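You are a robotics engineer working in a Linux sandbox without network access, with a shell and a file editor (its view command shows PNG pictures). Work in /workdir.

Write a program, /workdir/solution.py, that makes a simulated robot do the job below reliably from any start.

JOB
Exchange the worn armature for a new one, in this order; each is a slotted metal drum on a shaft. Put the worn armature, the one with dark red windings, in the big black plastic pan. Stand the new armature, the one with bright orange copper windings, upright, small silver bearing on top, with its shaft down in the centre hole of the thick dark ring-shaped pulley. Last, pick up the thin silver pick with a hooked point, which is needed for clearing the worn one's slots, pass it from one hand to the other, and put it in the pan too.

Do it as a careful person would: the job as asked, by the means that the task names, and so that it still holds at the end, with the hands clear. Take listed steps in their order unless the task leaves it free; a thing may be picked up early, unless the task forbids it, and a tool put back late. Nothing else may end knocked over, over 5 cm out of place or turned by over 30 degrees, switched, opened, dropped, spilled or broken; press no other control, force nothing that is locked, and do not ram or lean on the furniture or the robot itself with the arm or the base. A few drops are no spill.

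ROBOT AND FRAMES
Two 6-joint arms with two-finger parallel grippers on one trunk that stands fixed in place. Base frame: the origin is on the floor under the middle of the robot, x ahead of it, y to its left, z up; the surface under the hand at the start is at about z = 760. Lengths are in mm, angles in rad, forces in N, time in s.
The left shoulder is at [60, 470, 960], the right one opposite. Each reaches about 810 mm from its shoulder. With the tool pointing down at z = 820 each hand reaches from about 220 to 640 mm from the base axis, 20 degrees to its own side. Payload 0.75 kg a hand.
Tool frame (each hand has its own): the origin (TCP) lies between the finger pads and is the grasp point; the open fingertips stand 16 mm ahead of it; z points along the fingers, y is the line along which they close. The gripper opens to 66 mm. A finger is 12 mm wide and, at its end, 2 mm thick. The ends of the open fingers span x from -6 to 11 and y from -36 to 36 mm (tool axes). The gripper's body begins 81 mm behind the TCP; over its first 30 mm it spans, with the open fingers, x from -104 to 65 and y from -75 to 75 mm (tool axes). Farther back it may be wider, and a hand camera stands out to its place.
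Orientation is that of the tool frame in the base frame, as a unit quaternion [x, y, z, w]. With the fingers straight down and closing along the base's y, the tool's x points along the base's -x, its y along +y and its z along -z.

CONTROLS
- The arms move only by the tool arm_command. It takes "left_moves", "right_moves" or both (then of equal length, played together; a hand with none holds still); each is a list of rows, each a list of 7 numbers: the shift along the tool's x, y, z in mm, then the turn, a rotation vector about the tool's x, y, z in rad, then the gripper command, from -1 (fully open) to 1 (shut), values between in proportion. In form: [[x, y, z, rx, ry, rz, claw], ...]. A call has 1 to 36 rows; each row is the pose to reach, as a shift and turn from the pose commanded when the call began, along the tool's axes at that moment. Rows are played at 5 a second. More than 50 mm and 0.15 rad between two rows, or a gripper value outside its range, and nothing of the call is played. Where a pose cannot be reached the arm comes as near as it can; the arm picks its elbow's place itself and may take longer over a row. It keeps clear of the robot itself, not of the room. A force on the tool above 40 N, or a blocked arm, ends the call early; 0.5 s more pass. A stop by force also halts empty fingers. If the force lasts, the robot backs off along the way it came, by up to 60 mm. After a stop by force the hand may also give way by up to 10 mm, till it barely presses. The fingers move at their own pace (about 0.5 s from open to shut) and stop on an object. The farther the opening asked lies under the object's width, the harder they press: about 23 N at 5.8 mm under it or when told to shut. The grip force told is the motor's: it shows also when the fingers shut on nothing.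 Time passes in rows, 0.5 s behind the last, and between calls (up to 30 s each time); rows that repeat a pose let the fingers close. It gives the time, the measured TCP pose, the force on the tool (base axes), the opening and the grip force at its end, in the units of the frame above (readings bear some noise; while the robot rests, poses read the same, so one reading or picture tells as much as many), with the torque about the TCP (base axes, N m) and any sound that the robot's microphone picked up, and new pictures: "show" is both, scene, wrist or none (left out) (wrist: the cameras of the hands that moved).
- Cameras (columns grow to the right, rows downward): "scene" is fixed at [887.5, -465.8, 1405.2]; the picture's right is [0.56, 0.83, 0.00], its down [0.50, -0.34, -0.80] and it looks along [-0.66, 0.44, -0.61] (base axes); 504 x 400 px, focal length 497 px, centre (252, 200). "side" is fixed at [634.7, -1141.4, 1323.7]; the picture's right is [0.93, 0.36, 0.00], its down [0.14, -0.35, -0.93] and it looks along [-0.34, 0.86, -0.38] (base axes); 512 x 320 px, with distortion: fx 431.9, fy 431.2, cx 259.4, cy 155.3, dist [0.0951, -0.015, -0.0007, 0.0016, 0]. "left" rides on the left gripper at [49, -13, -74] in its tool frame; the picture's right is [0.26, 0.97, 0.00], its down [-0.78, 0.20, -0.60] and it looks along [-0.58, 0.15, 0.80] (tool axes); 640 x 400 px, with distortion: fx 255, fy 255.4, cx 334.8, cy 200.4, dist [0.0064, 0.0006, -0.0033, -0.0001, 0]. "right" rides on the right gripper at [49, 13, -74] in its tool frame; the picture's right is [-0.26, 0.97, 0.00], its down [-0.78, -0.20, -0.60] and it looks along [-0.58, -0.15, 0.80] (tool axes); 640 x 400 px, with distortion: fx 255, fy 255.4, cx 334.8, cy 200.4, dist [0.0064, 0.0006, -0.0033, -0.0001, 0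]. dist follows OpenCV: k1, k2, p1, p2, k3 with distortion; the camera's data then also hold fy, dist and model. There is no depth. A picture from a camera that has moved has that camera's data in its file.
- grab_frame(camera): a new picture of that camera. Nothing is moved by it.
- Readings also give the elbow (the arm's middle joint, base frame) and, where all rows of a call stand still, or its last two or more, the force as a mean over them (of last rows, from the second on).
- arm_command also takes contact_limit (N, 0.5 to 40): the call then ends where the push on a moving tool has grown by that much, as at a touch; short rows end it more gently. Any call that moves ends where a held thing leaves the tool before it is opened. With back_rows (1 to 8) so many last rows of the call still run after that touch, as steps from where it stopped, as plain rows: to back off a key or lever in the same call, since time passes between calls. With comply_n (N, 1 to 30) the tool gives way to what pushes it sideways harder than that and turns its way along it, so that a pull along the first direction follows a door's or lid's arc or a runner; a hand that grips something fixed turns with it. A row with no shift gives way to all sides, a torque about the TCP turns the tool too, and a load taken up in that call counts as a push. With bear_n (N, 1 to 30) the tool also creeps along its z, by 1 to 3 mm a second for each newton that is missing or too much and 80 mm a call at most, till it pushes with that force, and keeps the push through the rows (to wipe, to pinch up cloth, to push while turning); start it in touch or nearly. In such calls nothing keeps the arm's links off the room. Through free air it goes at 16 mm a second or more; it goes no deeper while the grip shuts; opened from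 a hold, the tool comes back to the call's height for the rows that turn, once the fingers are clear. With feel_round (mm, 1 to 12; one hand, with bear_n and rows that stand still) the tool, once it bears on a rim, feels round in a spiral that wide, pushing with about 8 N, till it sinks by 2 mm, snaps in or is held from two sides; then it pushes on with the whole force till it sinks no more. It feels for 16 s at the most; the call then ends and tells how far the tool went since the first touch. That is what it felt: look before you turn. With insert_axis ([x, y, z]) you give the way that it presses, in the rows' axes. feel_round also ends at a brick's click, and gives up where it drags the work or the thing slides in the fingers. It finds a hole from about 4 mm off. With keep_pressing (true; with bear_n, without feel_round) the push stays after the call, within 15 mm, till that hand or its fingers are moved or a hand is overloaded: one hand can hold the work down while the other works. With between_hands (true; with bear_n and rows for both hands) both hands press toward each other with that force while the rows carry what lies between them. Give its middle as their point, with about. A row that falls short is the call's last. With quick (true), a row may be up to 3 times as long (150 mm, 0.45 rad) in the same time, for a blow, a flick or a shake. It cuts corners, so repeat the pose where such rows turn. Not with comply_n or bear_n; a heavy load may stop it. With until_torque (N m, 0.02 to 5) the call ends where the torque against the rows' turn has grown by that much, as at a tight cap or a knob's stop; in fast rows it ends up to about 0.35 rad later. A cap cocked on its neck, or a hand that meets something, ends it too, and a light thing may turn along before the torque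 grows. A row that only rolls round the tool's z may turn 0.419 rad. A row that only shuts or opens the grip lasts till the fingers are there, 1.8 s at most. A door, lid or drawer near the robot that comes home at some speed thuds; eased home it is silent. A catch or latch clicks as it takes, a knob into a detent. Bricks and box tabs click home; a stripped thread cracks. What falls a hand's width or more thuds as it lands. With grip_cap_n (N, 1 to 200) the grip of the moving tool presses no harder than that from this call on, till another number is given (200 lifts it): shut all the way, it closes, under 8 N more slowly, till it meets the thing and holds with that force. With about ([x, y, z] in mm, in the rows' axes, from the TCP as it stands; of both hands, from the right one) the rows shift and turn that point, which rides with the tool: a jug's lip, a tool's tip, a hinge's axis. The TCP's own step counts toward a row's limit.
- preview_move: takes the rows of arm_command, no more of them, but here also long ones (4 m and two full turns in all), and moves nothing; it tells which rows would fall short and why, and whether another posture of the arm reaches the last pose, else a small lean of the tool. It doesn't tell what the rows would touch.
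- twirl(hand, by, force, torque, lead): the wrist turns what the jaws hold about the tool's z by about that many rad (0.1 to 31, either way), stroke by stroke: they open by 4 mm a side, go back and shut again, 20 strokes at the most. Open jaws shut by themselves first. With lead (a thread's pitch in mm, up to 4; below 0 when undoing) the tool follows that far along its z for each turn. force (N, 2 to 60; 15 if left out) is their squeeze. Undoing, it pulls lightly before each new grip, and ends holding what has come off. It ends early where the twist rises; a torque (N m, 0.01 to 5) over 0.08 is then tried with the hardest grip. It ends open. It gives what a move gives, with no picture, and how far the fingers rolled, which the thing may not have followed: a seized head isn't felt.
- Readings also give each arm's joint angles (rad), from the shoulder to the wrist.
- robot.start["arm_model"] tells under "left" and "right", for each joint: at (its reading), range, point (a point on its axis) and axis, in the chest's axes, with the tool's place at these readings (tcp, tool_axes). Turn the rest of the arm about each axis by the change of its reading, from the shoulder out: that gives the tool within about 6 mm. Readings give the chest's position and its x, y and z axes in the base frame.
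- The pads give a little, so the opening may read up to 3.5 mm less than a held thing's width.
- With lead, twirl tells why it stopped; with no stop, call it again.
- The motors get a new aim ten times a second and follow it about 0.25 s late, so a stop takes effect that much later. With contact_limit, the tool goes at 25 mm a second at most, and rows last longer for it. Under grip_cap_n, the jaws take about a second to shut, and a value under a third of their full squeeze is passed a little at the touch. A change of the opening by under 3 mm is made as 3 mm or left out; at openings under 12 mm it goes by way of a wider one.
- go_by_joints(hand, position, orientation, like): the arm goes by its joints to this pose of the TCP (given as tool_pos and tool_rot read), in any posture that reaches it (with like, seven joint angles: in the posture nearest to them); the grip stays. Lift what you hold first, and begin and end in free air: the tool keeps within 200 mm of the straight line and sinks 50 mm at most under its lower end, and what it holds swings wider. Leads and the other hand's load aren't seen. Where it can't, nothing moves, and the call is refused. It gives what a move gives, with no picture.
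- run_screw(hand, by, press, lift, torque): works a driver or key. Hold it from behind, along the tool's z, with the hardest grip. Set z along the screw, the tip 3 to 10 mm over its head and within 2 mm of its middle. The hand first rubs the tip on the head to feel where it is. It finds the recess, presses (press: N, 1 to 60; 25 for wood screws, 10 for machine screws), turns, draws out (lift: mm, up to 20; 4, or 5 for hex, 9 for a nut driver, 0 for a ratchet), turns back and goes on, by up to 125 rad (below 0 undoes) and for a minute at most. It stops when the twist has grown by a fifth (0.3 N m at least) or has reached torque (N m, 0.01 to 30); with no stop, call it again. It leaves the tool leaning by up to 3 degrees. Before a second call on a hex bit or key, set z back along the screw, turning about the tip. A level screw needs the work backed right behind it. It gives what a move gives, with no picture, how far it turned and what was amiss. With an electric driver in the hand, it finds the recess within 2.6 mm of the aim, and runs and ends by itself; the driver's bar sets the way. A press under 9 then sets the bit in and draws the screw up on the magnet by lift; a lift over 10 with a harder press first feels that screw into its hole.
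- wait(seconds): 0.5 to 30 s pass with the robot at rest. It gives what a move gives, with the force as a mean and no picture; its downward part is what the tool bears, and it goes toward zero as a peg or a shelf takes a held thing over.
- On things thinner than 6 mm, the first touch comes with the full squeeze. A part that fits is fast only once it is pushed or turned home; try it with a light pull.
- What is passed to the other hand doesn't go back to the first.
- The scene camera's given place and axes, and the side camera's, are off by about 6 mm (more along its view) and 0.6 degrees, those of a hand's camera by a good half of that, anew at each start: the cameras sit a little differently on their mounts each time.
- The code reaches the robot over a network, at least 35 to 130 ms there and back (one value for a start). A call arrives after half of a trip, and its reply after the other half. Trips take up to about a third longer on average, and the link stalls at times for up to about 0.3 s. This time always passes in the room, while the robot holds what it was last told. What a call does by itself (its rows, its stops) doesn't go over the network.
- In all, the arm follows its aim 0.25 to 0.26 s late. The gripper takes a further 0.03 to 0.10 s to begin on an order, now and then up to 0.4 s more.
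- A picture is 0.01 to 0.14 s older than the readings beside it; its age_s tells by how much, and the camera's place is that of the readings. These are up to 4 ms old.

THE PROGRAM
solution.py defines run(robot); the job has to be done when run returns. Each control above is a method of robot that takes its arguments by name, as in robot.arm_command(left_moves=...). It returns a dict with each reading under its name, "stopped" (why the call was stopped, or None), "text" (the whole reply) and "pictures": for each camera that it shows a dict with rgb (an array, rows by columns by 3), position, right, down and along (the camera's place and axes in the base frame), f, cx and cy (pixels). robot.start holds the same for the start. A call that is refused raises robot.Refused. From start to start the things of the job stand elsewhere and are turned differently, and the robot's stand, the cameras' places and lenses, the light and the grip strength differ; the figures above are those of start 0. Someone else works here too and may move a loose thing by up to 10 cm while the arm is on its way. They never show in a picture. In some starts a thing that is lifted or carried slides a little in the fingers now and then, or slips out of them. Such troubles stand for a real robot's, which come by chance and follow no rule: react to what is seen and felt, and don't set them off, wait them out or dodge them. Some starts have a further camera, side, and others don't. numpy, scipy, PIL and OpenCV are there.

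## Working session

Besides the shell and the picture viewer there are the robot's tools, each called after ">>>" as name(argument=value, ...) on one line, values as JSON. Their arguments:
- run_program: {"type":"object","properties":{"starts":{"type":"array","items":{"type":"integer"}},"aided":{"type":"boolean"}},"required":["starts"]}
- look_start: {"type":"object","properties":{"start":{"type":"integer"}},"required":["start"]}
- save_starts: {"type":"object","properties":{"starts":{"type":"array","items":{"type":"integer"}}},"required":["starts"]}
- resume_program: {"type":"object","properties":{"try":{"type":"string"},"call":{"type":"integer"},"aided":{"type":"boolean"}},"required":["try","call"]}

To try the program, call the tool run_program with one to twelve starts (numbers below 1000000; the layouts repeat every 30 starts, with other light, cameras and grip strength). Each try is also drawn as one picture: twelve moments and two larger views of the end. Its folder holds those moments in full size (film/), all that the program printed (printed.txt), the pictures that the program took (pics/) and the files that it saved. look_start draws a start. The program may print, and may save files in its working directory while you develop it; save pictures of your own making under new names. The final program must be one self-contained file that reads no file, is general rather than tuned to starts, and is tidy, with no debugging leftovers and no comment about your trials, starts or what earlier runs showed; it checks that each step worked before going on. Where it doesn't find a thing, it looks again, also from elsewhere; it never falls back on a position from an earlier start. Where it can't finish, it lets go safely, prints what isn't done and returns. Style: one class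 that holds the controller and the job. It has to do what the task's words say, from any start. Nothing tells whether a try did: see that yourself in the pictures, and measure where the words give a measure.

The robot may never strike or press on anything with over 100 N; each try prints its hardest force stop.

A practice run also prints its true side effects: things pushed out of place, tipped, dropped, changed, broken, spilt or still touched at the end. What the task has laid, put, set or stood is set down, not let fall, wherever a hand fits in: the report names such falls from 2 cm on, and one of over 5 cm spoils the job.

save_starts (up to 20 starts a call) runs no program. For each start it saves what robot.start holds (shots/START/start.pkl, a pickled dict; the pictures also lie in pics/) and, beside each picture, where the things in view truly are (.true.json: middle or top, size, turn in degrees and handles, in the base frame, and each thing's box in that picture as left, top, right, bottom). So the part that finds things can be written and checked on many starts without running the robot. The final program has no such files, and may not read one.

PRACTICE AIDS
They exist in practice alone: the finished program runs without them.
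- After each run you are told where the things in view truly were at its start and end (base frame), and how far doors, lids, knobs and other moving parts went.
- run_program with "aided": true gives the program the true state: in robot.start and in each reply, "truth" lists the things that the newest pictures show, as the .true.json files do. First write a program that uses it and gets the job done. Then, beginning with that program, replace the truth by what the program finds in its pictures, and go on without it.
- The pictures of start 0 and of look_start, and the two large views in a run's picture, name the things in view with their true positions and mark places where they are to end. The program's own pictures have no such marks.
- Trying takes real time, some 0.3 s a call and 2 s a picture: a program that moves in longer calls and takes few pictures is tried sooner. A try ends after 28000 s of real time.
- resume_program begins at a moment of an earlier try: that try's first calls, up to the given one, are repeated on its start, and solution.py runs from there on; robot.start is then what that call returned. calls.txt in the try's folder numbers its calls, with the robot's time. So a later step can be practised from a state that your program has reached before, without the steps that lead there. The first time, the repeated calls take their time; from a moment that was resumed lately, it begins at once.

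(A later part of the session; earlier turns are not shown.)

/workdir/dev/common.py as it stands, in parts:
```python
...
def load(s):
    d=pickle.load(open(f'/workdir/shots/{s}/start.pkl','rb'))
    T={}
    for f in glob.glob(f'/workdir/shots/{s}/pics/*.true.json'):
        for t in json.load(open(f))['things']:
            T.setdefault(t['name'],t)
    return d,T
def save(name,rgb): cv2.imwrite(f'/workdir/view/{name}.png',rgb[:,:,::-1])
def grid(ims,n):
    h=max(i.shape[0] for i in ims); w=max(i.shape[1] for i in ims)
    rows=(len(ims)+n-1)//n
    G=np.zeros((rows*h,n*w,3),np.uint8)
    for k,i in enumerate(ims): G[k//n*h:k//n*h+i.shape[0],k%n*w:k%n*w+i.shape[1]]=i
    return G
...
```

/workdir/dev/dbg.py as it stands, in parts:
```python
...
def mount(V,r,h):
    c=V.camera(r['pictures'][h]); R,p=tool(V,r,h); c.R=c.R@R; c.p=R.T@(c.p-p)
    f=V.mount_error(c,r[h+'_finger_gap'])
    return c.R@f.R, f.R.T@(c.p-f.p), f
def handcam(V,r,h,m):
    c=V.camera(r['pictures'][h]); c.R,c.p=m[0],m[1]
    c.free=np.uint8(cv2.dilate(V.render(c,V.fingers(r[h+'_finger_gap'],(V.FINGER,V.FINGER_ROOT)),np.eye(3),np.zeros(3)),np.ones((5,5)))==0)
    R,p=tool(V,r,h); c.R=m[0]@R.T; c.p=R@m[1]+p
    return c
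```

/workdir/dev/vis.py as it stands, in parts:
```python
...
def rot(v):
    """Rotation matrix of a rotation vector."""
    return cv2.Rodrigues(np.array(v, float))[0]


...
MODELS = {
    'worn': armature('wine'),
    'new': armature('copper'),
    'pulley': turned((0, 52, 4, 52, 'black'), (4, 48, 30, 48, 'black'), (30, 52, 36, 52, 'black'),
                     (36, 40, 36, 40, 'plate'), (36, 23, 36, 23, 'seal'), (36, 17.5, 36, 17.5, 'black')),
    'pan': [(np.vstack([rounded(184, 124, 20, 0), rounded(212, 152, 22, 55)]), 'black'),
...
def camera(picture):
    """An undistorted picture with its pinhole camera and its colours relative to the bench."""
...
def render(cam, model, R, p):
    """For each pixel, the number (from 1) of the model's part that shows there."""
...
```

```bash
cd /workdir; cat dev/vis.py; cat dev/dbg.py; cat dev/common.py
```

```text
from types import SimpleNamespace

import cv2
import numpy as np
from scipy.ndimage import gaussian_filter1d
from scipy.spatial.transform import Rotation

BENCH = 760.0
UP = np.array([0.0, 0.0, 1.0])


def unit(v):
    return np.asarray(v, float) / max(np.linalg.norm(v), 1e-9)


def rot(v):
    """Rotation matrix of a rotation vector."""
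    return cv2.Rodrigues(np.array(v, float))[0]


def rotvec(R):
    return Rotation.from_matrix(R).as_rotvec()


def swing(a, b):
    """The smallest rotation that turns direction a into direction b."""
    n = np.cross(unit(a), unit(b))
    return rot(unit(n) * np.arctan2(np.linalg.norm(n), unit(a) @ unit(b)))


def ring(r, z):
    a = np.arange(40) * np.pi / 20
    return np.c_[r * np.cos(a), r * np.sin(a), np.full(40, z)]


def rounded(length, width, r, z):
    a = (np.arange(4)[:, None] + np.linspace(0, 1, 7)).ravel() * np.pi / 2
    corner = np.repeat([[1, 1], [-1, 1], [-1, -1], [1, -1]], 7, axis=0) * [length / 2 - r, width / 2 - r]
    return np.c_[corner + r * np.c_[np.cos(a), np.sin(a)], np.full(28, z)]


def turned(*steps):
    """A body of revolution as a stack of convex parts: (points, material)."""
    return [(np.vstack([ring(r0, z0), ring(r1, z1)]), material) for z0, r0, z1, r1, material in steps]


def armature(winding):
    return turned((0, 4.7, 34, 4.7, 'shaft'), (34, 28, 44, 31, winding), (44, 38, 64, 38, 'drum'),
                  (64, 38, 64, 38, 'face'), (64, 31, 73, 29, winding), (73, 20, 80, 14, 'leads'),
                  (80, 13, 91.5, 13, 'commutator'), (91.5, 4.7, 95.5, 4.7, 'shaft'),
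                  (95.5, 11, 103, 11, 'silver'), (103, 4.7, 110, 4.7, 'silver'))


MODELS = {
    'worn': armature('wine'),
    'new': armature('copper'),
    'pulley': turned((0, 52, 4, 52, 'black'), (4, 48, 30, 48, 'black'), (30, 52, 36, 52, 'black'),
                     (36, 40, 36, 40, 'plate'), (36, 23, 36, 23, 'seal'), (36, 17.5, 36, 17.5, 'black')),
    'pan': [(np.vstack([rounded(184, 124, 20, 0), rounded(212, 152, 22, 55)]), 'black'),
            (np.vstack([rounded(220, 160, 25, 54), rounded(220, 160, 25, 58)]), 'black')],
}
FINGER = np.array([[-2, 0, 16], [8.1, 0, 16], [-2, 2.05, 16], [7.8, 2.05, 16], [-21.7, 5.5, -38],
                   [22.1, 5.5, -38], [-21.7, 25.7, -38], [18.65, 25.7, -38]])
FINGER_ROOT = np.array([[x, y, z] for x in (-30, 30) for y in (3, 34) for z in (-36, -62)])


def fingers(gap, parts=(FINGER,)):
    return [((part + [0, gap / 2 - 0.1, 0]) * [1, side, 1], 'black') for side in (1, -1) for part in parts]


def camera(picture):
    """An undistorted picture with its pinhole camera and its colours relative to the bench."""
    K = np.array([[picture['f'], 0, picture['cx'] - 0.5],
                  [0, picture.get('fy', picture['f']), picture['cy'] - 0.5], [0, 0, 1]])
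    rgb = picture['rgb']
    if 'dist' in picture:
        maps = cv2.initUndistortRectifyMap(K, np.array(picture['dist'], float), None, K, rgb.shape[1::-1], cv2.CV_32FC1)
        rgb = cv2.remap(rgb, *maps, cv2.INTER_CUBIC, borderMode=cv2.BORDER_REPLICATE)
    u, _, vt = np.linalg.svd(np.array([picture['right'], picture['down'], picture['along']], float))
    smooth = cv2.GaussianBlur(rgb.astype(np.float32), (0, 0), 0.6)
    mix = np.float32([[1 / 3, 1, 0], [1 / 3, -1, 1], [1 / 3, 0, -1]])
    tone = np.log(smooth + 6) @ mix
    warmth = tone[..., 1] + tone[..., 2]
    wood = (smooth[..., 0] > 110) & (smooth[..., 0] < 250) & (warmth > 0.25) & (warmth < 0.7)
    tone -= np.median(tone[wood], axis=0) if wood.sum() > 2000 else np.float32([5.1, 0.25, 0.2])
    return SimpleNamespace(K=K, R=u @ vt, p=np.array(picture['position'], float), rgb=rgb, tone=tone,
                           level=smooth / 255 @ mix, free=np.ones(rgb.shape[:2], np.uint8))


def project(cam, points):
    q = (points - cam.p) @ (cam.K @ cam.R).T
    return q[..., :2] / np.maximum(q[..., 2:], 1.0)


def ray(cam, pixel):
    return unit(cam.R.T @ np.linalg.solve(cam.K, [pixel[0], pixel[1], 1.0]))


def on_level(cam, pixel, z):
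    d = ray(cam, pixel)
    return cam.p + d * (z - cam.p[2]) / min(d[2], -0.05)


def sample(image, pixels, method=cv2.INTER_LINEAR):
    pixels = np.float32(pixels)
    return cv2.remap(image, pixels[..., 0], pixels[..., 1], method)


def render(cam, model, R, p):
    """For each pixel, the number (from 1) of the model's part that shows there."""
    parts = np.zeros(cam.free.shape, np.uint8)
    height = (cam.p - p) @ R[:, 2]
    for i in sorted(range(len(model)), key=lambda i: -abs(model[i][0][:, 2].mean() - height)):
        corners = np.clip(project(cam, model[i][0] @ R.T + p), -4000, 4000)
        cv2.fillConvexPoly(parts, cv2.convexHull(np.int32(corners * 16 + 0.5)), i + 1, cv2.LINE_8, 4)
    return parts


def edges(cam, model, R, p, reach, skip=()):
    """Visible outline points of a model: place, normal, offset of the nearest edge (px), weight, part."""
    parts, rows = render(cam, model, R, p), [np.zeros((0, 8))]
    steps = np.arange(-np.ceil(reach) - 2, np.ceil(reach) + 2.1, 0.5)
    for i, (points, material) in enumerate(model):
        world = points @ R.T + p
        hull = world[cv2.convexHull(np.float32(project(cam, world)), returnPoints=False).ravel()]
        hull = np.vstack([hull, hull[:1]])
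        depth = (hull - cam.p) @ cam.R[2]
        if material in skip or len(hull) < 4 or depth.min() < 10:
            continue
        sides = np.diff(project(cam, hull), axis=0)
        lengths = np.linalg.norm(sides, axis=1) + 1e-9
        run = np.r_[0, np.cumsum(lengths)]
        count = int(np.clip(run[-1] / 2.5, 16, 300))
        at = (np.arange(count) + 0.5) * run[-1] / count
        j = np.searchsorted(run, at) - 1
        share = (at - run[j]) / lengths[j]
        share = share / depth[j + 1] / (share / depth[j + 1] + (1 - share) / depth[j])
        place = hull[j] + (hull[j + 1] - hull[j]) * share[:, None]
        pixel, tangent = project(cam, place)[:, None], (sides[j] / lengths[j, None])[:, None]
        normal = tangent[..., ::-1] * [1, -1]
        line = pixel + normal * steps[:, None]
        inner, outer = sample(parts, pixel + normal * [[-1.2], [1.2]], cv2.INTER_NEAREST).T
        shown = (inner == i + 1) & (outer != i + 1) & sample(cam.free, line, cv2.INTER_NEAREST).all(axis=1)
        if shown.sum() < 3:
            continue
        strip = sum(sample(cam.level, line + tangent * shift) for shift in (-0.8, 0, 0.8)) / 3
        rise = (strip[:, 4:] - strip[:, :-4]) * [1, 1.5, 1.5] * shown[:, None, None]
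        rise = gaussian_filter1d(rise, 1.6, axis=0, mode='wrap')
        rise = np.linalg.norm(rise, axis=2) / np.maximum(gaussian_filter1d(shown * 1.0, 1.6, mode='wrap'), 0.3)[:, None]
        peaks = (rise[:, 1:-1] >= rise[:, 2:]) & (rise[:, 1:-1] > rise[:, :-2])
        worth = peaks * np.sqrt(rise[:, 1:-1]) * np.exp(-0.75 * (steps[3:-3] / reach) ** 2)
        k, n = worth.argmax(axis=1) + 1, np.arange(count)
        before, peak, after = rise[n, k - 1], rise[n, k], rise[n, k + 1]
        offset = steps[k + 2] + np.clip(0.25 * (before - after) / np.minimum(before - 2 * peak + after, -1e-6), -0.5, 0.5)
        weight = np.clip(peak / (strip[n, k + 2, 0] + 0.15) / 0.2, 0, 1) * peaks.any(axis=1)
        rows.append(np.c_[place, normal[:, 0], offset, weight * min(1, run[-1] / count / 2.5), np.full(count, i)][shown])
    return np.vstack(rows)


def edge_jacobian(cam, found, centre):
    """Pixels that each outline point moves along its normal per shift (mm) and turn about centre (rad)."""
    M = cam.K @ cam.R
    q, normal = (found[:, :3] - cam.p) @ M.T, found[:, 3:5]
    shift = (normal @ M[:2] - (normal * q[:, :2]).sum(axis=1)[:, None] / q[:, 2:] * M[2]) / q[:, 2:]
    return np.c_[shift, np.cross(found[:, :3] - centre, shift)]


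def fit(cam, model, R, p, spread, reaches=(6, 4, 3, 2, 2, 1.5), skip=(), keep=None):
    """Move a model onto the picture's edges; spread is how far its shift and turn are known already."""
    prior, total = np.diag(1 / np.square(spread)), np.zeros(6)
    middle = np.vstack([points for points, _ in model]).mean(axis=0)
    support, info, found = 0.0, prior, np.zeros((0, 8))
    for reach in reaches:
        found = edges(cam, model, R, p, reach, skip)
        if keep:
            found = found[keep((found[:, :3] - p) @ R)]
        if len(found) < 12:
            return SimpleNamespace(R=R, p=p, support=0.0, info=prior, found=found)
        centre = R @ middle + p
        J, weight = edge_jacobian(cam, found, centre), found[:, 6]
        for _ in range(4):
            info = (J.T * weight) @ J / 4
            step = np.linalg.solve(info + prior, (J.T * weight) @ found[:, 5] / 4 - prior @ total)
            weight = found[:, 6] / (1 + np.square((found[:, 5] - J @ step) / (0.3 + reach / 4)))
        total += step
        R = rot(step[3:]) @ R
        p, support = centre + step[:3] - R @ middle, weight.mean()
    return SimpleNamespace(R=R, p=p, support=support, info=info, found=found)


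def mount_error(cam, gap):
    """Where a camera, given in its tool frame, truly sees the fingers."""
    model = fingers(gap)

    def keep(points):
        return points[:, 2] > np.where(points[:, 0] < 0, -34, -10)

    outline = edges(cam, model, np.eye(3), np.zeros(3), 1)
    outline = outline[keep(outline)][::3]
    shifts = np.mgrid[-18:18.1:1.5, -12:12.1:1.2, -18:18.1:1.5].reshape(3, -1).T
    pixels, bright = project(cam, outline[:, :3] + shifts[:, None]), cv2.GaussianBlur(cam.level[..., 0], (0, 0), 1.2)
    contrast = sample(bright, pixels + 2.5 * outline[:, 3:5]) - sample(bright, pixels - 2.5 * outline[:, 3:5])
    shift = shifts[np.clip(contrast, -0.1, 0.25).mean(axis=1).argmax()]
    return fit(cam, model, np.eye(3), shift, [20, 20, 20, 0.006, 0.006, 0.006], (4, 3, 2, 1.5, 1.5), keep=keep)
from common import *
import numpy as np, cv2
np.set_printoptions(suppress=True,precision=1,linewidth=200)
def overlay(V,c,E,size=380,text='',box=None):
    x=V.project(c,E[:,:3]) if len(E) else np.array([[100,0],[500,300.]])
    m=(x.min(0)+x.max(0))/2; w=(x.max(0)-x.min(0)).max()+24
    if box is not None: m,w=np.array(box[:2]),box[2]
    z=size/w; M=np.array([[z,0,size/2-m[0]*z],[0,z,size/2-m[1]*z]],float)
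    im=cv2.warpAffine((255*(c.rgb/255.)**0.7).astype(np.uint8),M,(size,size),flags=cv2.INTER_CUBIC)
    for xx,e in zip(x,E):
        a=M@[*xx,1]; b=M@[*(xx+e[3:5]*e[5]),1]
        if e[6]>0.3: cv2.line(im,tuple(np.int32(a+.5)),tuple(np.int32(b+.5)),(255,255,0))
        cv2.circle(im,tuple(np.int32(a+.5)),0,(0,255,255),-1)
    for i,t in enumerate(text.split('\n')): cv2.putText(im,t,(3,12+12*i),0,0.4,(0,0,0),3); cv2.putText(im,t,(3,12+12*i),0,0.4,(255,255,255),1)
    return im
def tool(V,r,h): return V.Rotation.from_quat(r[h+'_tool_rot']).as_matrix(),np.array(r[h+'_tool_pos'])
def mount(V,r,h):
    c=V.camera(r['pictures'][h]); R,p=tool(V,r,h); c.R=c.R@R; c.p=R.T@(c.p-p)
    f=V.mount_error(c,r[h+'_finger_gap'])
    return c.R@f.R, f.R.T@(c.p-f.p), f
def handcam(V,r,h,m):
    c=V.camera(r['pictures'][h]); c.R,c.p=m[0],m[1]
    c.free=np.uint8(cv2.dilate(V.render(c,V.fingers(r[h+'_finger_gap'],(V.FINGER,V.FINGER_ROOT)),np.eye(3),np.zeros(3)),np.ones((5,5)))==0)
    R,p=tool(V,r,h); c.R=m[0]@R.T; c.p=R@m[1]+p
    return c
import pickle, json, numpy as np, cv2, glob, os
def load(s):
    d=pickle.load(open(f'/workdir/shots/{s}/start.pkl','rb'))
    T={}
    for f in glob.glob(f'/workdir/shots/{s}/pics/*.true.json'):
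        for t in json.load(open(f))['things']:
            T.setdefault(t['name'],t)
    return d,T
def save(name,rgb): cv2.imwrite(f'/workdir/view/{name}.png',rgb[:,:,::-1])
def grid(ims,n):
    h=max(i.shape[0] for i in ims); w=max(i.shape[1] for i in ims)
    rows=(len(ims)+n-1)//n
    G=np.zeros((rows*h,n*w,3),np.uint8)
    for k,i in enumerate(ims): G[k//n*h:k//n*h+i.shape[0],k%n*w:k%n*w+i.shape[1]]=i
    return G
def rd(p): return cv2.imread(p)[:,:,::-1].copy()
def runpics(run,names): return [rd(f'/workdir/runs/{run}/pics/{n}.png') for n in names]
def proj(c,P):
    R=np.array([c['right'],c['down'],c['along']],float); q=(np.asarray(P,float)-c['position'])@R.T
    x=q[...,0]/q[...,2]; y=q[...,1]/q[...,2]
    if 'dist' in c:
        k1,k2,p1,p2,k3=c['dist']; r2=x*x+y*y; g=1+k1*r2+k2*r2*r2+k3*r2**3
        x,y=x*g+2*p1*x*y+p2*(r2+2*x*x), y*g+p1*(r2+2*y*y)+2*p2*x*y
    return np.stack([c['f']*x+c['cx'],c.get('fy',c['f'])*y+c['cy']],-1)
def rect(c,o,u,v,ur,vr,s):
    U,V=np.meshgrid(np.arange(ur[0],ur[1],1/s),np.arange(vr[1],vr[0],-1/s))
    p=proj(c,np.array(o)+U[...,None]*u+V[...,None]*v).astype(np.float32)
    return cv2.remap(c['rgb'],p[...,0],p[...,1],cv2.INTER_CUBIC)
def ticks(im,ur,vr,s,step=10):
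    im=im.copy()
    for u in range(int(np.ceil(ur[0]/step))*step,int(ur[1]),step):
        x=int((u-ur[0])*s); cv2.putText(im,str(u),(x-8,12),0,0.35,(0,255,255),1)
        for v in range(int(np.ceil(vr[0]/step))*step,int(vr[1]),step): cv2.circle(im,(x,int((vr[1]-v)*s)),1,(0,255,255),-1)
    for v in range(int(np.ceil(vr[0]/step))*step,int(vr[1]),step): cv2.putText(im,str(v),(0,int((vr[1]-v)*s)+3),0,0.35,(0,255,255),1)
    return im
```

```bash
cd /workdir; cat dev/base.py; cat dev/kin.py; cat dev/exp3.py
```

```text
import pickle
import numpy as np
from scipy.spatial.transform import Rotation as Rot

DOWN = np.diag([-1.0, 1.0, -1.0])
def rz(a): return Rot.from_rotvec([0,0,a]).as_matrix()
def rv(v): return Rot.from_rotvec(v).as_matrix()

class Base:
    def __init__(s, robot):
        s.r = robot; s.last = robot.start; s.log=[('start',None,robot.start)]
        s.cmd = {h: s.pose(h) for h in ('left','right')}
        s.claw = {'left':-1.0,'right':-1.0}
        s.truth={}
        s.note(robot.start)
    def note(s,rep):
        t=rep.get('truth')
        if t:
            for x in (t['things'] if isinstance(t,dict) and 'things' in t else t):
                if isinstance(x,dict): s.truth[x['name']]=x
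    def pose(s,h):
        return np.array(s.last[h+'_tool_pos'],float), Rot.from_quat(s.last[h+'_tool_rot']).as_matrix()
    def move(s, tag='', speed=40, turn=0.12, hold=0, show=None, **kw):
        tg={h:kw.pop(h) for h in ('left','right') if h in kw}
        n=1; d={}
        for h,(p,R,c) in tg.items():
            p0,R0=s.cmd[h]
            p=p0 if p is None else np.array(p,float); R=R0 if R is None else R
            d[h]=(R0.T@(p-p0), Rot.from_matrix(R0.T@R).as_rotvec(), s.claw[h] if c is None else c,p,R)
            n=max(n,int(np.ceil(np.linalg.norm(d[h][0])/speed)),int(np.ceil(np.linalg.norm(d[h][1])/turn)))
        n=min(n,36-hold)
        for h in d:
            kw[h+'_moves']=[[float(x) for x in (*(d[h][0]*min(1,k/n)),*(d[h][1]*min(1,k/n)),d[h][2])] for k in range(1,n+1+hold)]
        if show: kw['show']=show
        rep=s.r.arm_command(**kw)
        s.last=rep; s.note(rep)
        for h in d:
            s.cmd[h]=(d[h][3],d[h][4]); s.claw[h]=d[h][2]
            p,R=s.pose(h)
            print(tag,h,'t',rep['t'],'cmd',np.round(d[h][3],1),'err',np.round(p-d[h][3],1),np.round(np.degrees(Rot.from_matrix(R@d[h][4].T).as_rotvec()),2),'F',rep[h+'_ft_force'],'gap',rep[h+'_finger_gap'],rep[h+'_grasp_force'],rep['stopped'])
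            if rep['stopped']: s.cmd[h]=(p,R); print(rep['text'])
        s.log.append((tag,{h:s.cmd[h] for h in s.cmd},rep))
        return rep
    def dump(s,name='log.pkl'):
        pickle.dump([(a,b,dict(c)) for a,b,c in s.log],open(name,'wb'))

SH={'left':np.array([60.,470,960]),'right':np.array([60.,-470,960])}
def orient(yaw,pitch=0,roll=0):
    """fingers lean by pitch towards the direction yaw"""
    return rz(yaw)@rv([0,-pitch,0])@rv([roll,0,0])@DOWN
def az(h,p): return np.arctan2(p[1]-SH[h][1],p[0]-SH[h][0])
def camto(h,target,dist,R):
    """TCP position that puts target on the camera axis, tipped 15 deg to the picture's top"""
    c=np.array([49,-13 if h=='left' else 13,-74.]); d=np.array([-0.35,0.1 if h=='left' else -0.1,0.93])
    return np.array(target)-R@(c+d*dist)
from v0 import *
J6=[0,1,3,4,5,6]
class Arm:
    def __init__(s,m,chest):
        s.at=np.array(m['at'])[J6]; s.pt=np.array(m['point'])[J6]+chest; s.ax=np.array([unit(a) for a in np.array(m['axis'])[J6]])
        s.p=np.array(m['tcp'])+chest; u,_,vt=np.linalg.svd(np.array(m['tool_axes']).T); s.R=u@vt; s.rng=np.array(m['range'])[J6]
    def fk(s,q):
        R=np.eye(3); t=np.zeros(3); A=[]; O=[]
        for a,o,d in zip(s.ax,s.pt,q-s.at):
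            A.append(R@a); O.append(R@o+t); R=R@rv(a*d); t=O[-1]-R@o
        p=R@s.p+t; A=np.array(A)
        return p,R@s.R,np.vstack([np.cross(A,p-np.array(O)).T,A.T])
    def ik(s,p,R,q):
        for _ in range(30):
            p0,R0,J=s.fk(q); e=np.r_[p-p0,Rot.from_matrix(R@R0.T).as_rotvec()]
            d=np.linalg.solve(J,e); q=q+d*min(1,0.4/np.abs(d).max())
            if np.abs(d).max()<1e-6: break
        return q
def run(robot):
    b=Base(robot)
    T=b.truth
    na=np.array(T['new armature']['centre']); wa=np.array(T['armature']['centre']); pu=np.array(T['pulley']['centre']); pan=np.array(T['drain pan']['centre'])
    rng=np.random.default_rng(int(na[0]))
    b.move('up',left=([330,b.cmd['left'][0][1],1050],DOWN,-1),right=([330,b.cmd['right'][0][1],1050],DOWN,-1))
    b.move('out',left=([330,620,1000],orient(0.5),-1),right=([330,-720,1000],orient(-0.6),-1))
    for c in (-1,-0.3,0.35):
        b.move('claw',left=([330,620,900],orient(0.5),c),right=([330,-720,900],orient(-0.6),c),hold=2,show='wrist')
    b.move('out',left=([330,620,1020],orient(0),-1),right=([330,-720,1020],orient(0),-1))
    for h,o in (('left',(pu+na)/2),('right',(pu+wa)/2)):
        for k in range(9):
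            tgt=o+[rng.uniform(-20,20),rng.uniform(-50,50),0]; tgt[2]=800
            for _ in range(100):
                R=orient(az(h,tgt)*rng.uniform(0,1)+rng.uniform(-.7,.7),rng.uniform(-0.15,0.45),rng.uniform(-.2,.2))
                p=camto(h,tgt,rng.uniform(280,380),R)
                if np.linalg.norm(p-R[:,2]*200-SH[h])<570 and p[2]>985: break
            else: continue
            b.move('view',show='wrist',hold=1,**{h:(p,R,-1)})
        for d in ([0,0,-3],[0,0,-3],[0,0,-3],[0,0,3],[0,0,3],[0,0,3],[0,0,3],[0,0,3],[0,0,3],[2,0,0],[2,0,0],[2,0,0],[0,2,0],[0,2,0],[0,2,0],[-2,0,0],[-2,0,0],[-2,0,0],[0,-2,0],[0,-2,0],[0,-2,0],[0,0,0]):
            b.move('step',hold=1,**{h:(b.cmd[h][0]+d,None,-1)})
        b.move('out',**{h:([330,620 if h=='left' else -720,1020],orient(0),-1)})
    b.dump()
```

View /workdir/start0/pics/000_scene.png

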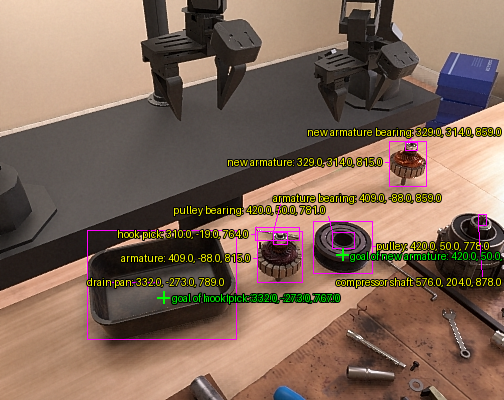

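```bash
cd /workdir/dev; python -c "
from common import *
for s in range(30):
    d,T=load(s)
    print(s,' '.join('%s %s y%d'%(n[:6],np.int32(T[n]['centre'][:2]),T[n].get('yaw',0)) for n in ['armature','new armature','pulley','drain pan','hook pick'] if n in T))
d,T=load(0)
for n,t in T.items(): print(t)
"
```

```text
0 armatu [409 -88] y0 new ar [329 314] y-54 pulley [420  50] y-90 drain  [ 332 -273] y74 hook p [310 -19] y41
1 armatu [423 -33] y0 new ar [357 238] y-99 pulley [420 100] y-90 drain  [ 287 -233] y-100 hook p [295 -32] y-128
2 armatu [ 438 -172] y28 new ar [337  91] y83 pulley [470 -50] y-90 drain  [ 374 -364] y-12 hook p [331 -94] y-139
3 armatu [503 -97] y54 new ar [366 290] y-51 pulley [470  50] y-90 drain  [ 408 -324] y149 hook p [318  79] y-71
4 armatu [437 -55] y2 new ar [361 243] y6 pulley [420 100] y-90 drain  [ 344 -217] y16 hook p [250   6] y-94
5 armatu [ 428 -242] y-179 new ar [414  25] y-8 pulley [ 420 -100] y-90 drain  [ 339 -415] y-153 hook p [291 -86] y153
6 armatu [409 -60] y-78 new ar [419 224] y125 pulley [470  50] y-90 drain  [ 424 -275] y117 hook p [289 -85] y156
7 armatu [382 -10] y-101 new ar [435 275] y-32 pulley [420 100] y-90 drain  [ 342 -192] y23 hook p [265  29] y-166
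8 armatu [ 510 -165] y4 new ar [393 147] y131 pulley [470 -50] y-90 drain  [ 469 -396] y91 hook p [327 -40] y-19
9 armatu [ 371 -228] y169 new ar [459 141] y134 pulley [470 -50] y-90 drain  [ 350 -419] y12 hook p [287  19] y-103
10 armatu [488 -74] y-1 new ar [368 288] y104 pulley [470  50] y-90 drain  [ 369 -271] y79 hook p [342 -58] y167
11 armatu [ 297 -144] y-5 new ar [359 141] y-46 pulley [420   0] y-90 drain  [ 320 -358] y-119 hook p [254 -65] y-2
12 armatu [ 451 -177] y-169 new ar [305  43] y121 pulley [470 -50] y-90 drain  [ 424 -385] y8 hook p [332 -90] y-147
13 armatu [ 487 -147] y0 new ar [402 180] y28 pulley [470  50] y-90 drain  [ 335 -202] y90 hook p [341 -29] y-56
14 armatu [320  -9] y175 new ar [317 284] y37 pulley [420 100] y-90 drain  [ 340 -237] y-100 hook p [253  73] y-85
15 armatu [ 346 -116] y-27 new ar [390 263] y169 pulley [420   0] y-90 drain  [ 322 -325] y46 hook p [273  85] y-80
16 armatu [473 -97] y-83 new ar [408 276] y-86 pulley [470  50] y-90 drain  [ 414 -271] y1 hook p [388  37] y-100
17 armatu [423 -33] y-174 new ar [271 190] y-12 pulley [420 100] y-90 drain  [ 360 -277] y143 hook p [317   5] y-62
18 armatu [ 355 -118] y-46 new ar [344 191] y-70 pulley [420   0] y-90 drain  [ 351 -369] y-59 hook p [302  59] y134
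19 armatu [399 -72] y4 new ar [393 308] y-45 pulley [470  50] y-90 drain  [ 395 -332] y2 hook p [321 -38] y-72
20 armatu [ 437 -227] y-2 new ar [415 152] y-37 pulley [ 420 -100] y-90 drain  [ 342 -442] y111 hook p [262 -28] y162
21 armatu [ 481 -170] y-82 new ar [373 116] y61 pulley [470 -50] y-90 drain  [ 380 -351] y-16 hook p [ 315 -105] y-77
22 armatu [423 -95] y-83 new ar [348 270] y-144 pulley [470  50] y-90 drain  [ 433 -303] y-66 hook p [367  39] y-73
23 armatu [ 483 -107] y-8 new ar [359 193] y-82 pulley [470  50] y-90 drain  [ 445 -319] y-74 hook p [295 -71] y-101
24 armatu [403 -87] y90 new ar [420 209] y-96 pulley [420  50] y-90 drain  [ 349 -284] y10 hook p [289 -73] y-167
25 armatu [436 -72] y-73 new ar [362 274] y146 pulley [470  50] y-90 drain  [ 337 -262] y102 hook p [292  49] y0
26 armatu [ 482 -172] y161 new ar [373  55] y-4 pulley [470 -50] y-90 drain  [ 385 -441] y-111 hook p [ 362 -105] y-75
27 armatu [462 -15] y-66 new ar [343 302] y-128 pulley [420 100] y-90 drain  [ 356 -277] y30 hook p [267 -29] y112
28 armatu [433 -61] y-83 new ar [385 322] y-53 pulley [470  50] y-90 drain  [ 369 -245] y73 hook p [323 189] y156
29 armatu [445 -27] y172 new ar [358 375] y5 pulley [420 100] y-90 drain  [ 329 -294] y-55 hook p [315 102] y-100
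{'name': 'armature', 'centre': [409.0, -88.0, 815.0], 'size': [76.0, 76.0, 110.0], 'yaw': 0.0, 'tilt': 0, 'foot_top_z': [760.0, 870.0], 'box': [309, 162, 338, 200]}
{'name': 'drain pan', 'centre': [332.0, -273.0, 789.0], 'size': [220.0, 160.0, 58.0], 'yaw': 74.0, 'tilt': 0, 'foot_top_z': [760.0, 818.0], 'box': [222, 182, 324, 252]}
{'name': 'new armature', 'centre': [329.0, 314.0, 815.0], 'size': [76.0, 76.0, 110.0], 'yaw': -54.0, 'tilt': 0, 'foot_top_z': [760.0, 870.0], 'box': [318, 117, 339, 147]}
{'name': 'pulley bore', 'top': [420.0, 50.0, 763.0], 'size': [35.0, 35.0], 'yaw': -90.0}
{'name': 'hook pick', 'centre': [310.0, -19.0, 764.0], 'size': [89.0, 16.0, 9.0], 'yaw': 41.0, 'tilt': 0, 'foot_top_z': [760.0, 769.0], 'box': [281, 178, 309, 185]}
{'name': 'new armature bearing', 'centre': [329.0, 314.0, 859.0], 'moves': 'turns', 'axis': [0.0, 0.0, 1.0], 'pivot': [329.0, 314.0, 859.0], 'now': -0.0, 'shut_open': [0.0, 360.0]}
{'name': 'pulley', 'centre': [420.0, 50.0, 778.0], 'size': [104.0, 104.0, 36.0], 'yaw': -90.0, 'tilt': 0, 'foot_top_z': [760.0, 796.0], 'box': [327, 162, 356, 187]}
{'name': 'pulley bearing', 'centre': [420.0, 50.0, 781.0], 'moves': 'turns', 'axis': [0.0, 0.0, 1.0], 'pivot': [420.0, 50.0, 780.0], 'now': -0.0, 'shut_open': [0.0, 360.0], 'box': [331, 166, 345, 172]}
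{'name': 'armature bearing', 'centre': [409.0, -88.0, 859.0], 'moves': 'turns', 'axis': [0.0, 0.0, 1.0], 'pivot': [409.0, -88.0, 859.0], 'now': -0.0, 'shut_open': [0.0, 360.0], 'box': [320, 163, 329, 168]}
{'name': 'slot wedge', 'centre': [398.0, -55.0, 814.0], 'size': [3.0, 4.0, 20.0], 'yaw': 0.0, 'tilt': 0, 'foot_top_z': [804.0, 824.0]}
{'name': 'scorched slot wedge', 'centre': [376.0, -77.0, 829.0], 'size': [4.0, 3.0, 20.0], 'yaw': 0.0, 'tilt': 0, 'foot_top_z': [819.0, 839.0]}
{'name': 'compressor shaft', 'centre': [576.0, 204.0, 878.0], 'moves': 'turns', 'axis': [0.0, 0.0, 1.0], 'pivot': [576.0, 204.0, 875.0], 'now': -0.0, 'shut_open': [0.0, 360.0]}
```

```bash
cd /workdir/dev; cat > t1.py <<'E'
import vis as V
from dbg import *
import sys,time
ims=[]
log=pickle.load(open('/workdir/runs/005_start%s/log.pkl'%sys.argv[1],'rb'))
T={t['name']:t for t in log[0][2]['truth']}
M={}
for h in ('left','right'):
    r=[x[2] for x in log if x[0]=='claw'][0]; M[h]=mount(V,r,h)
for tag,cmd,r in log:
    if tag!='view': continue
    for h in r['pictures']:
        c=handcam(V,r,h,M[h]); im=c.rgb.copy()
        for n,m in (('armature','worn'),('new armature','new'),('pulley','pulley'),('drain pan','pan')):
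            if n not in T: continue
            p=np.array([*T[n]['centre'][:2],760.]); R=V.rot([0,0,np.radians(T[n]['yaw'])])
            if (p-c.p)@c.R[2]<60: continue
            parts=V.render(c,V.MODELS[m],R,p)
            im[cv2.Canny(parts*20,5,5)>0]=(0,255,255)
        im[c.free==0]=im[c.free==0]//2+np.uint8([0,0,100])
        ims.append(im)
save('a',grid(ims[0:3]+ims[9:12],2))
E
sed -i 's/^FINGER_ROOT = .*/FINGER_ROOT = np.array([[x, y, z] for x in (-23, 23) for y in (4, 28) for z in (-38, -62)])/' vis.py
python t1.py 1
```

```text
(no output)
```

View /workdir/view/a.png

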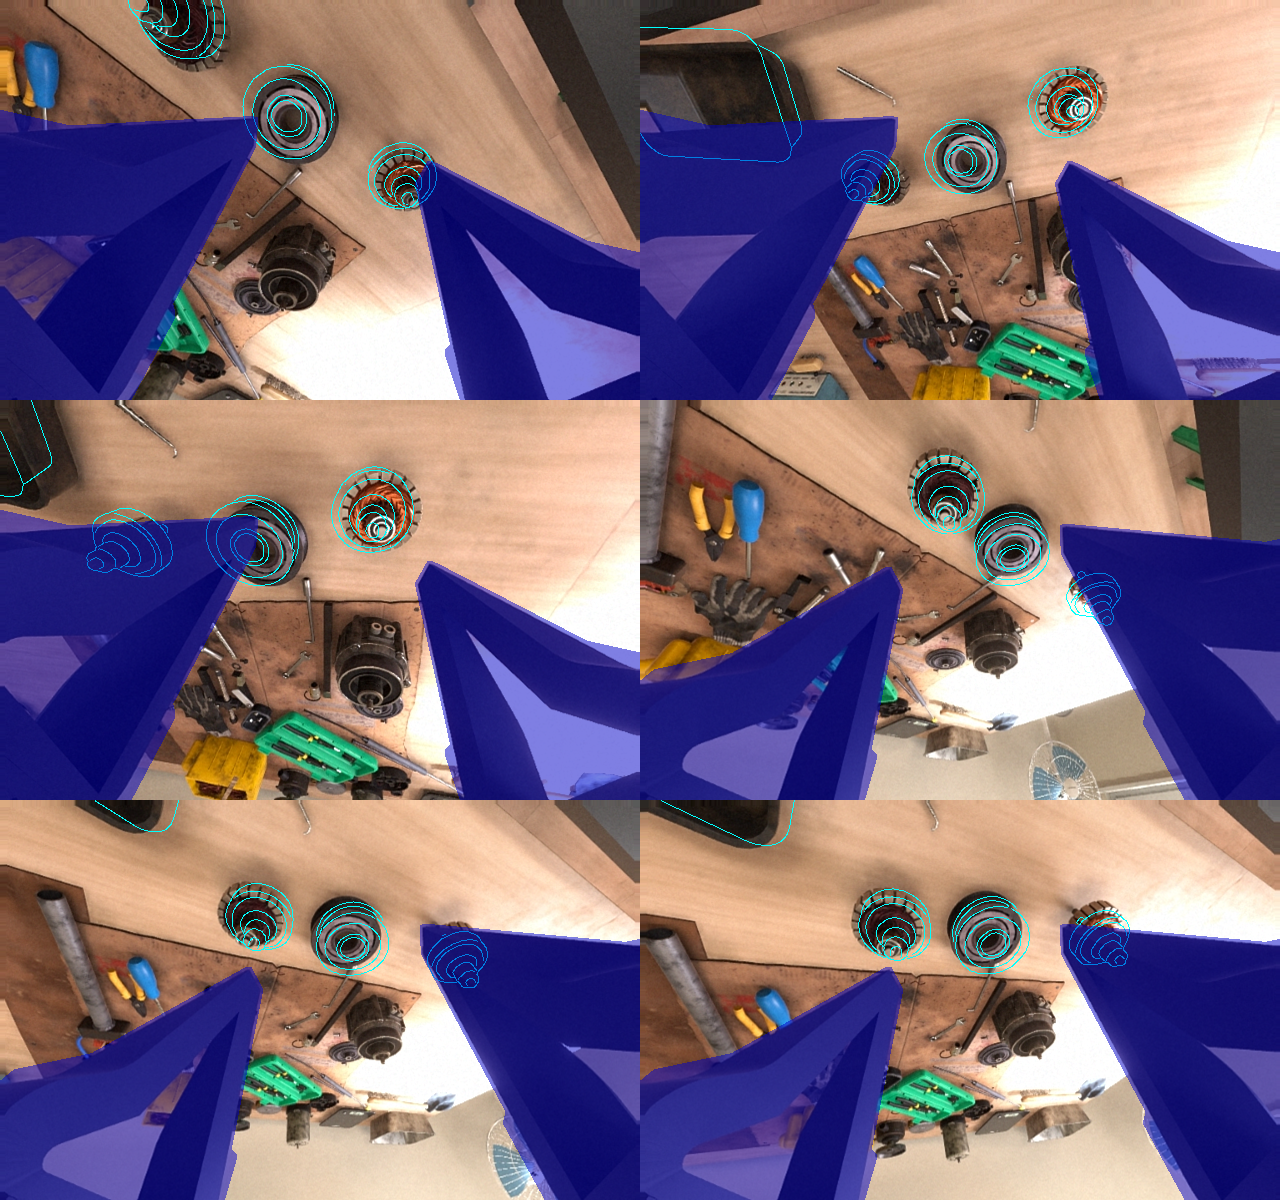

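```bash
cd /workdir/dev; cat > det.py <<'E'
from vis import *

LYING = (0.92, np.pi / 2, 2.18)


def ramp(x, low, high):
    return np.clip((x - low) / (high - low), 0, 1)


def likeness(cam):
    """How much each pixel looks like each material, from 0 to 1."""
    light, red, yellow = cam.tone.transpose(2, 0, 1)
    dim = ramp(light, -0.15, -0.45)
    return {
        'copper': ramp(red, 0.15, 0.35) * ramp(yellow, 0.03, 0.15) * ramp(red - yellow / 2, 0.05, 0.15),
        'wine': ramp(red - yellow, 0.15, 0.3) * ramp(yellow, 0.15, 0.05) * ramp(light, -0.6, -0.9),
        'black': ramp(light, -0.45, -0.8) * ramp(red, 0.2, 0.08),
        'plate': ramp(yellow, -0.1, -0.18) * ramp(red, 0.15, 0.05) * ramp(light, -1.1, -0.8),
        'drum': dim * ramp(red, 0.22, 0.1),
        'commutator': ramp(light, -0.45, -0.8),
        'bench': (1 - dim) * ramp(red, 0.22, 0.1),
    }
E
cat > t2.py <<'E'
import det as V
from dbg import *
import sys
ims=[]
def show(c):
    L=V.likeness(c)
    a=np.dstack([L['copper']+L['wine'],L['copper']*0.6+L['plate'],L['wine']+L['plate']])*255
    b=np.dstack([L['bench'],L['drum']*0.5,L['black']])*255
    return [c.rgb,np.uint8(np.clip(a,0,255)),np.uint8(b)]
for s in map(int,sys.argv[1:]):
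    d,T=load(s); ims+=show(V.camera(d['pictures']['scene']))
save('a',grid(ims,3))
E
python t2.py 3 8 17
```

```text
(no output)
```

View /workdir/view/a.png

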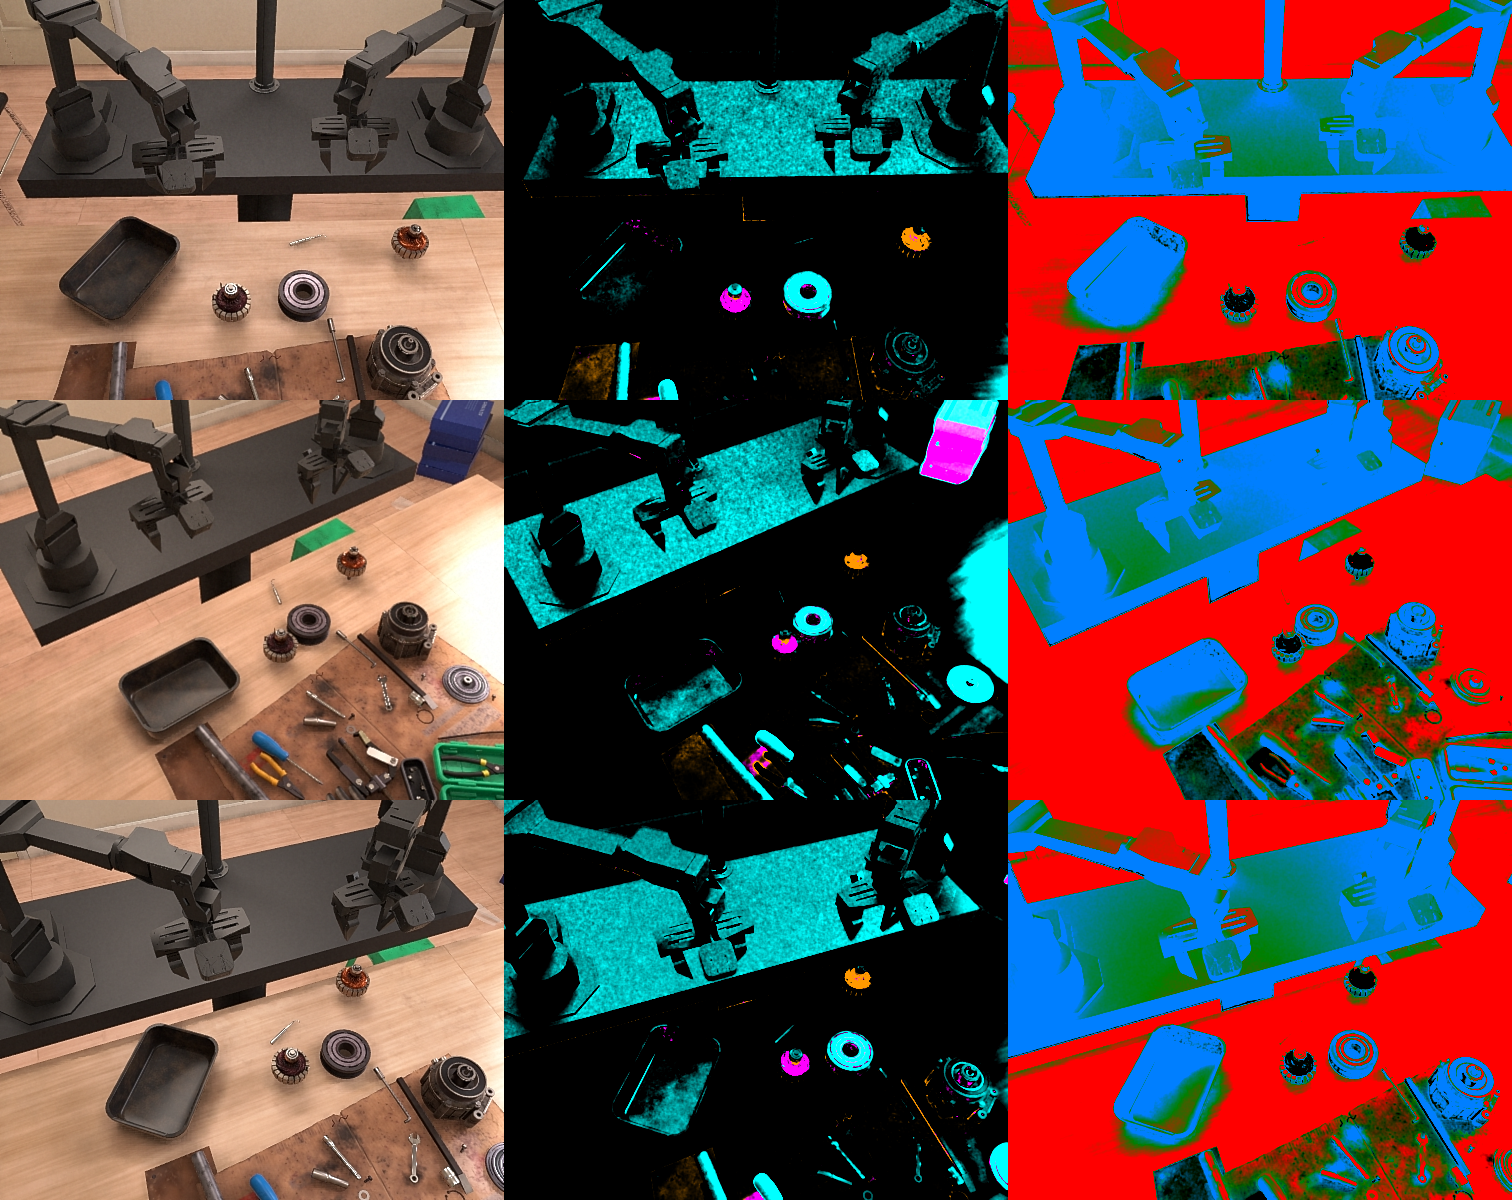

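```bash
cd /workdir/dev; sed -i "s/'wine': ramp(red - yellow, 0.15, 0.3) \* /'wine': ramp(red - yellow, 0.15, 0.3) * ramp(red, -0.05, 0.05) * /" det.py; cat > t3.py <<'E'
import det as V
from dbg import *
import sys
ims=[]
def show(c):
    L=V.likeness(c)
    a=np.dstack([L['copper']+L['wine'],L['copper']*0.6+L['plate'],L['wine']+L['plate']])*255
    b=np.dstack([L['bench'],L['drum']*0.5,L['black']])*255
    return [i[:290,100:560] for i in [c.rgb,np.uint8(np.clip(a,0,255)),np.uint8(b)]]
for run in ('003_start0','004_start4'):
    log=pickle.load(open(f'/workdir/runs/{run}/log.pkl','rb'))
    print([(i,x[0],list(x[2]['pictures'])) for i,x in enumerate(log) if x[2].get('pictures')])
for a in sys.argv[1:]:
    run,i,h=a.split(':')
    log=pickle.load(open(glob.glob(f'/workdir/runs/{run}*/log.pkl')[0],'rb'))
    ims+=show(V.camera(log[int(i)][2]['pictures'][h]))
if ims: save('a',grid(ims,3))
E
python t3.py
```

```text
[(0, 'start', ['scene', 'right', 'left', 'side']), (1, 'still', ['scene', 'right', 'left']), (2, 'over1010', ['scene', 'right', 'left']), (3, 'over960', ['scene', 'right', 'left']), (4, 'over920', ['scene', 'right', 'left']), (5, 'over895', ['scene', 'right', 'left']), (6, 'claw0.0', ['right', 'left']), (7, 'claw0.4', ['right', 'left']), (8, 'claw1.0', ['right', 'left']), (9, 'claw-1.0', ['right', 'left']), (11, 'pulley960', ['scene', 'left']), (12, 'pulley900', ['scene', 'left']), (13, 'pulley860', ['scene', 'left']), (14, 'pulley830', ['scene', 'left']), (16, 'pick960', ['left']), (17, 'pick900', ['left']), (18, 'pick860', ['left']), (20, 'up', ['left']), (21, 'side', ['left']), (22, 'side', ['scene', 'left'])]
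[(0, 'start', ['scene', 'right', 'left', 'side']), (2, 'wa_0.0', ['right']), (3, 'wa_0.4', ['right']), (4, 'wa_0.8', ['right']), (5, 'wa_0.9', ['right']), (7, 'pan', ['scene', 'right']), (8, 'pan', ['scene', 'right']), (10, 'na_0.0', ['scene', 'left']), (11, 'na_0.4', ['scene', 'left']), (12, 'na_0.8', ['scene', 'left']), (13, 'na_1.1', ['scene', 'left']), (14, 'na_1.2', ['scene', 'left']), (16, 'pu_0.0', ['left']), (17, 'pu_0.4', ['left']), (18, 'pu_0.0', ['left']), (20, 'pk_0.0', ['left']), (21, 'pk_0.0', ['left'])]
```

```bash
cd /workdir/dev; python t3.py 003:5:right 003:4:left 004:10:left 004:12:left 004:18:left >/dev/null
```

```text
(no output)
```

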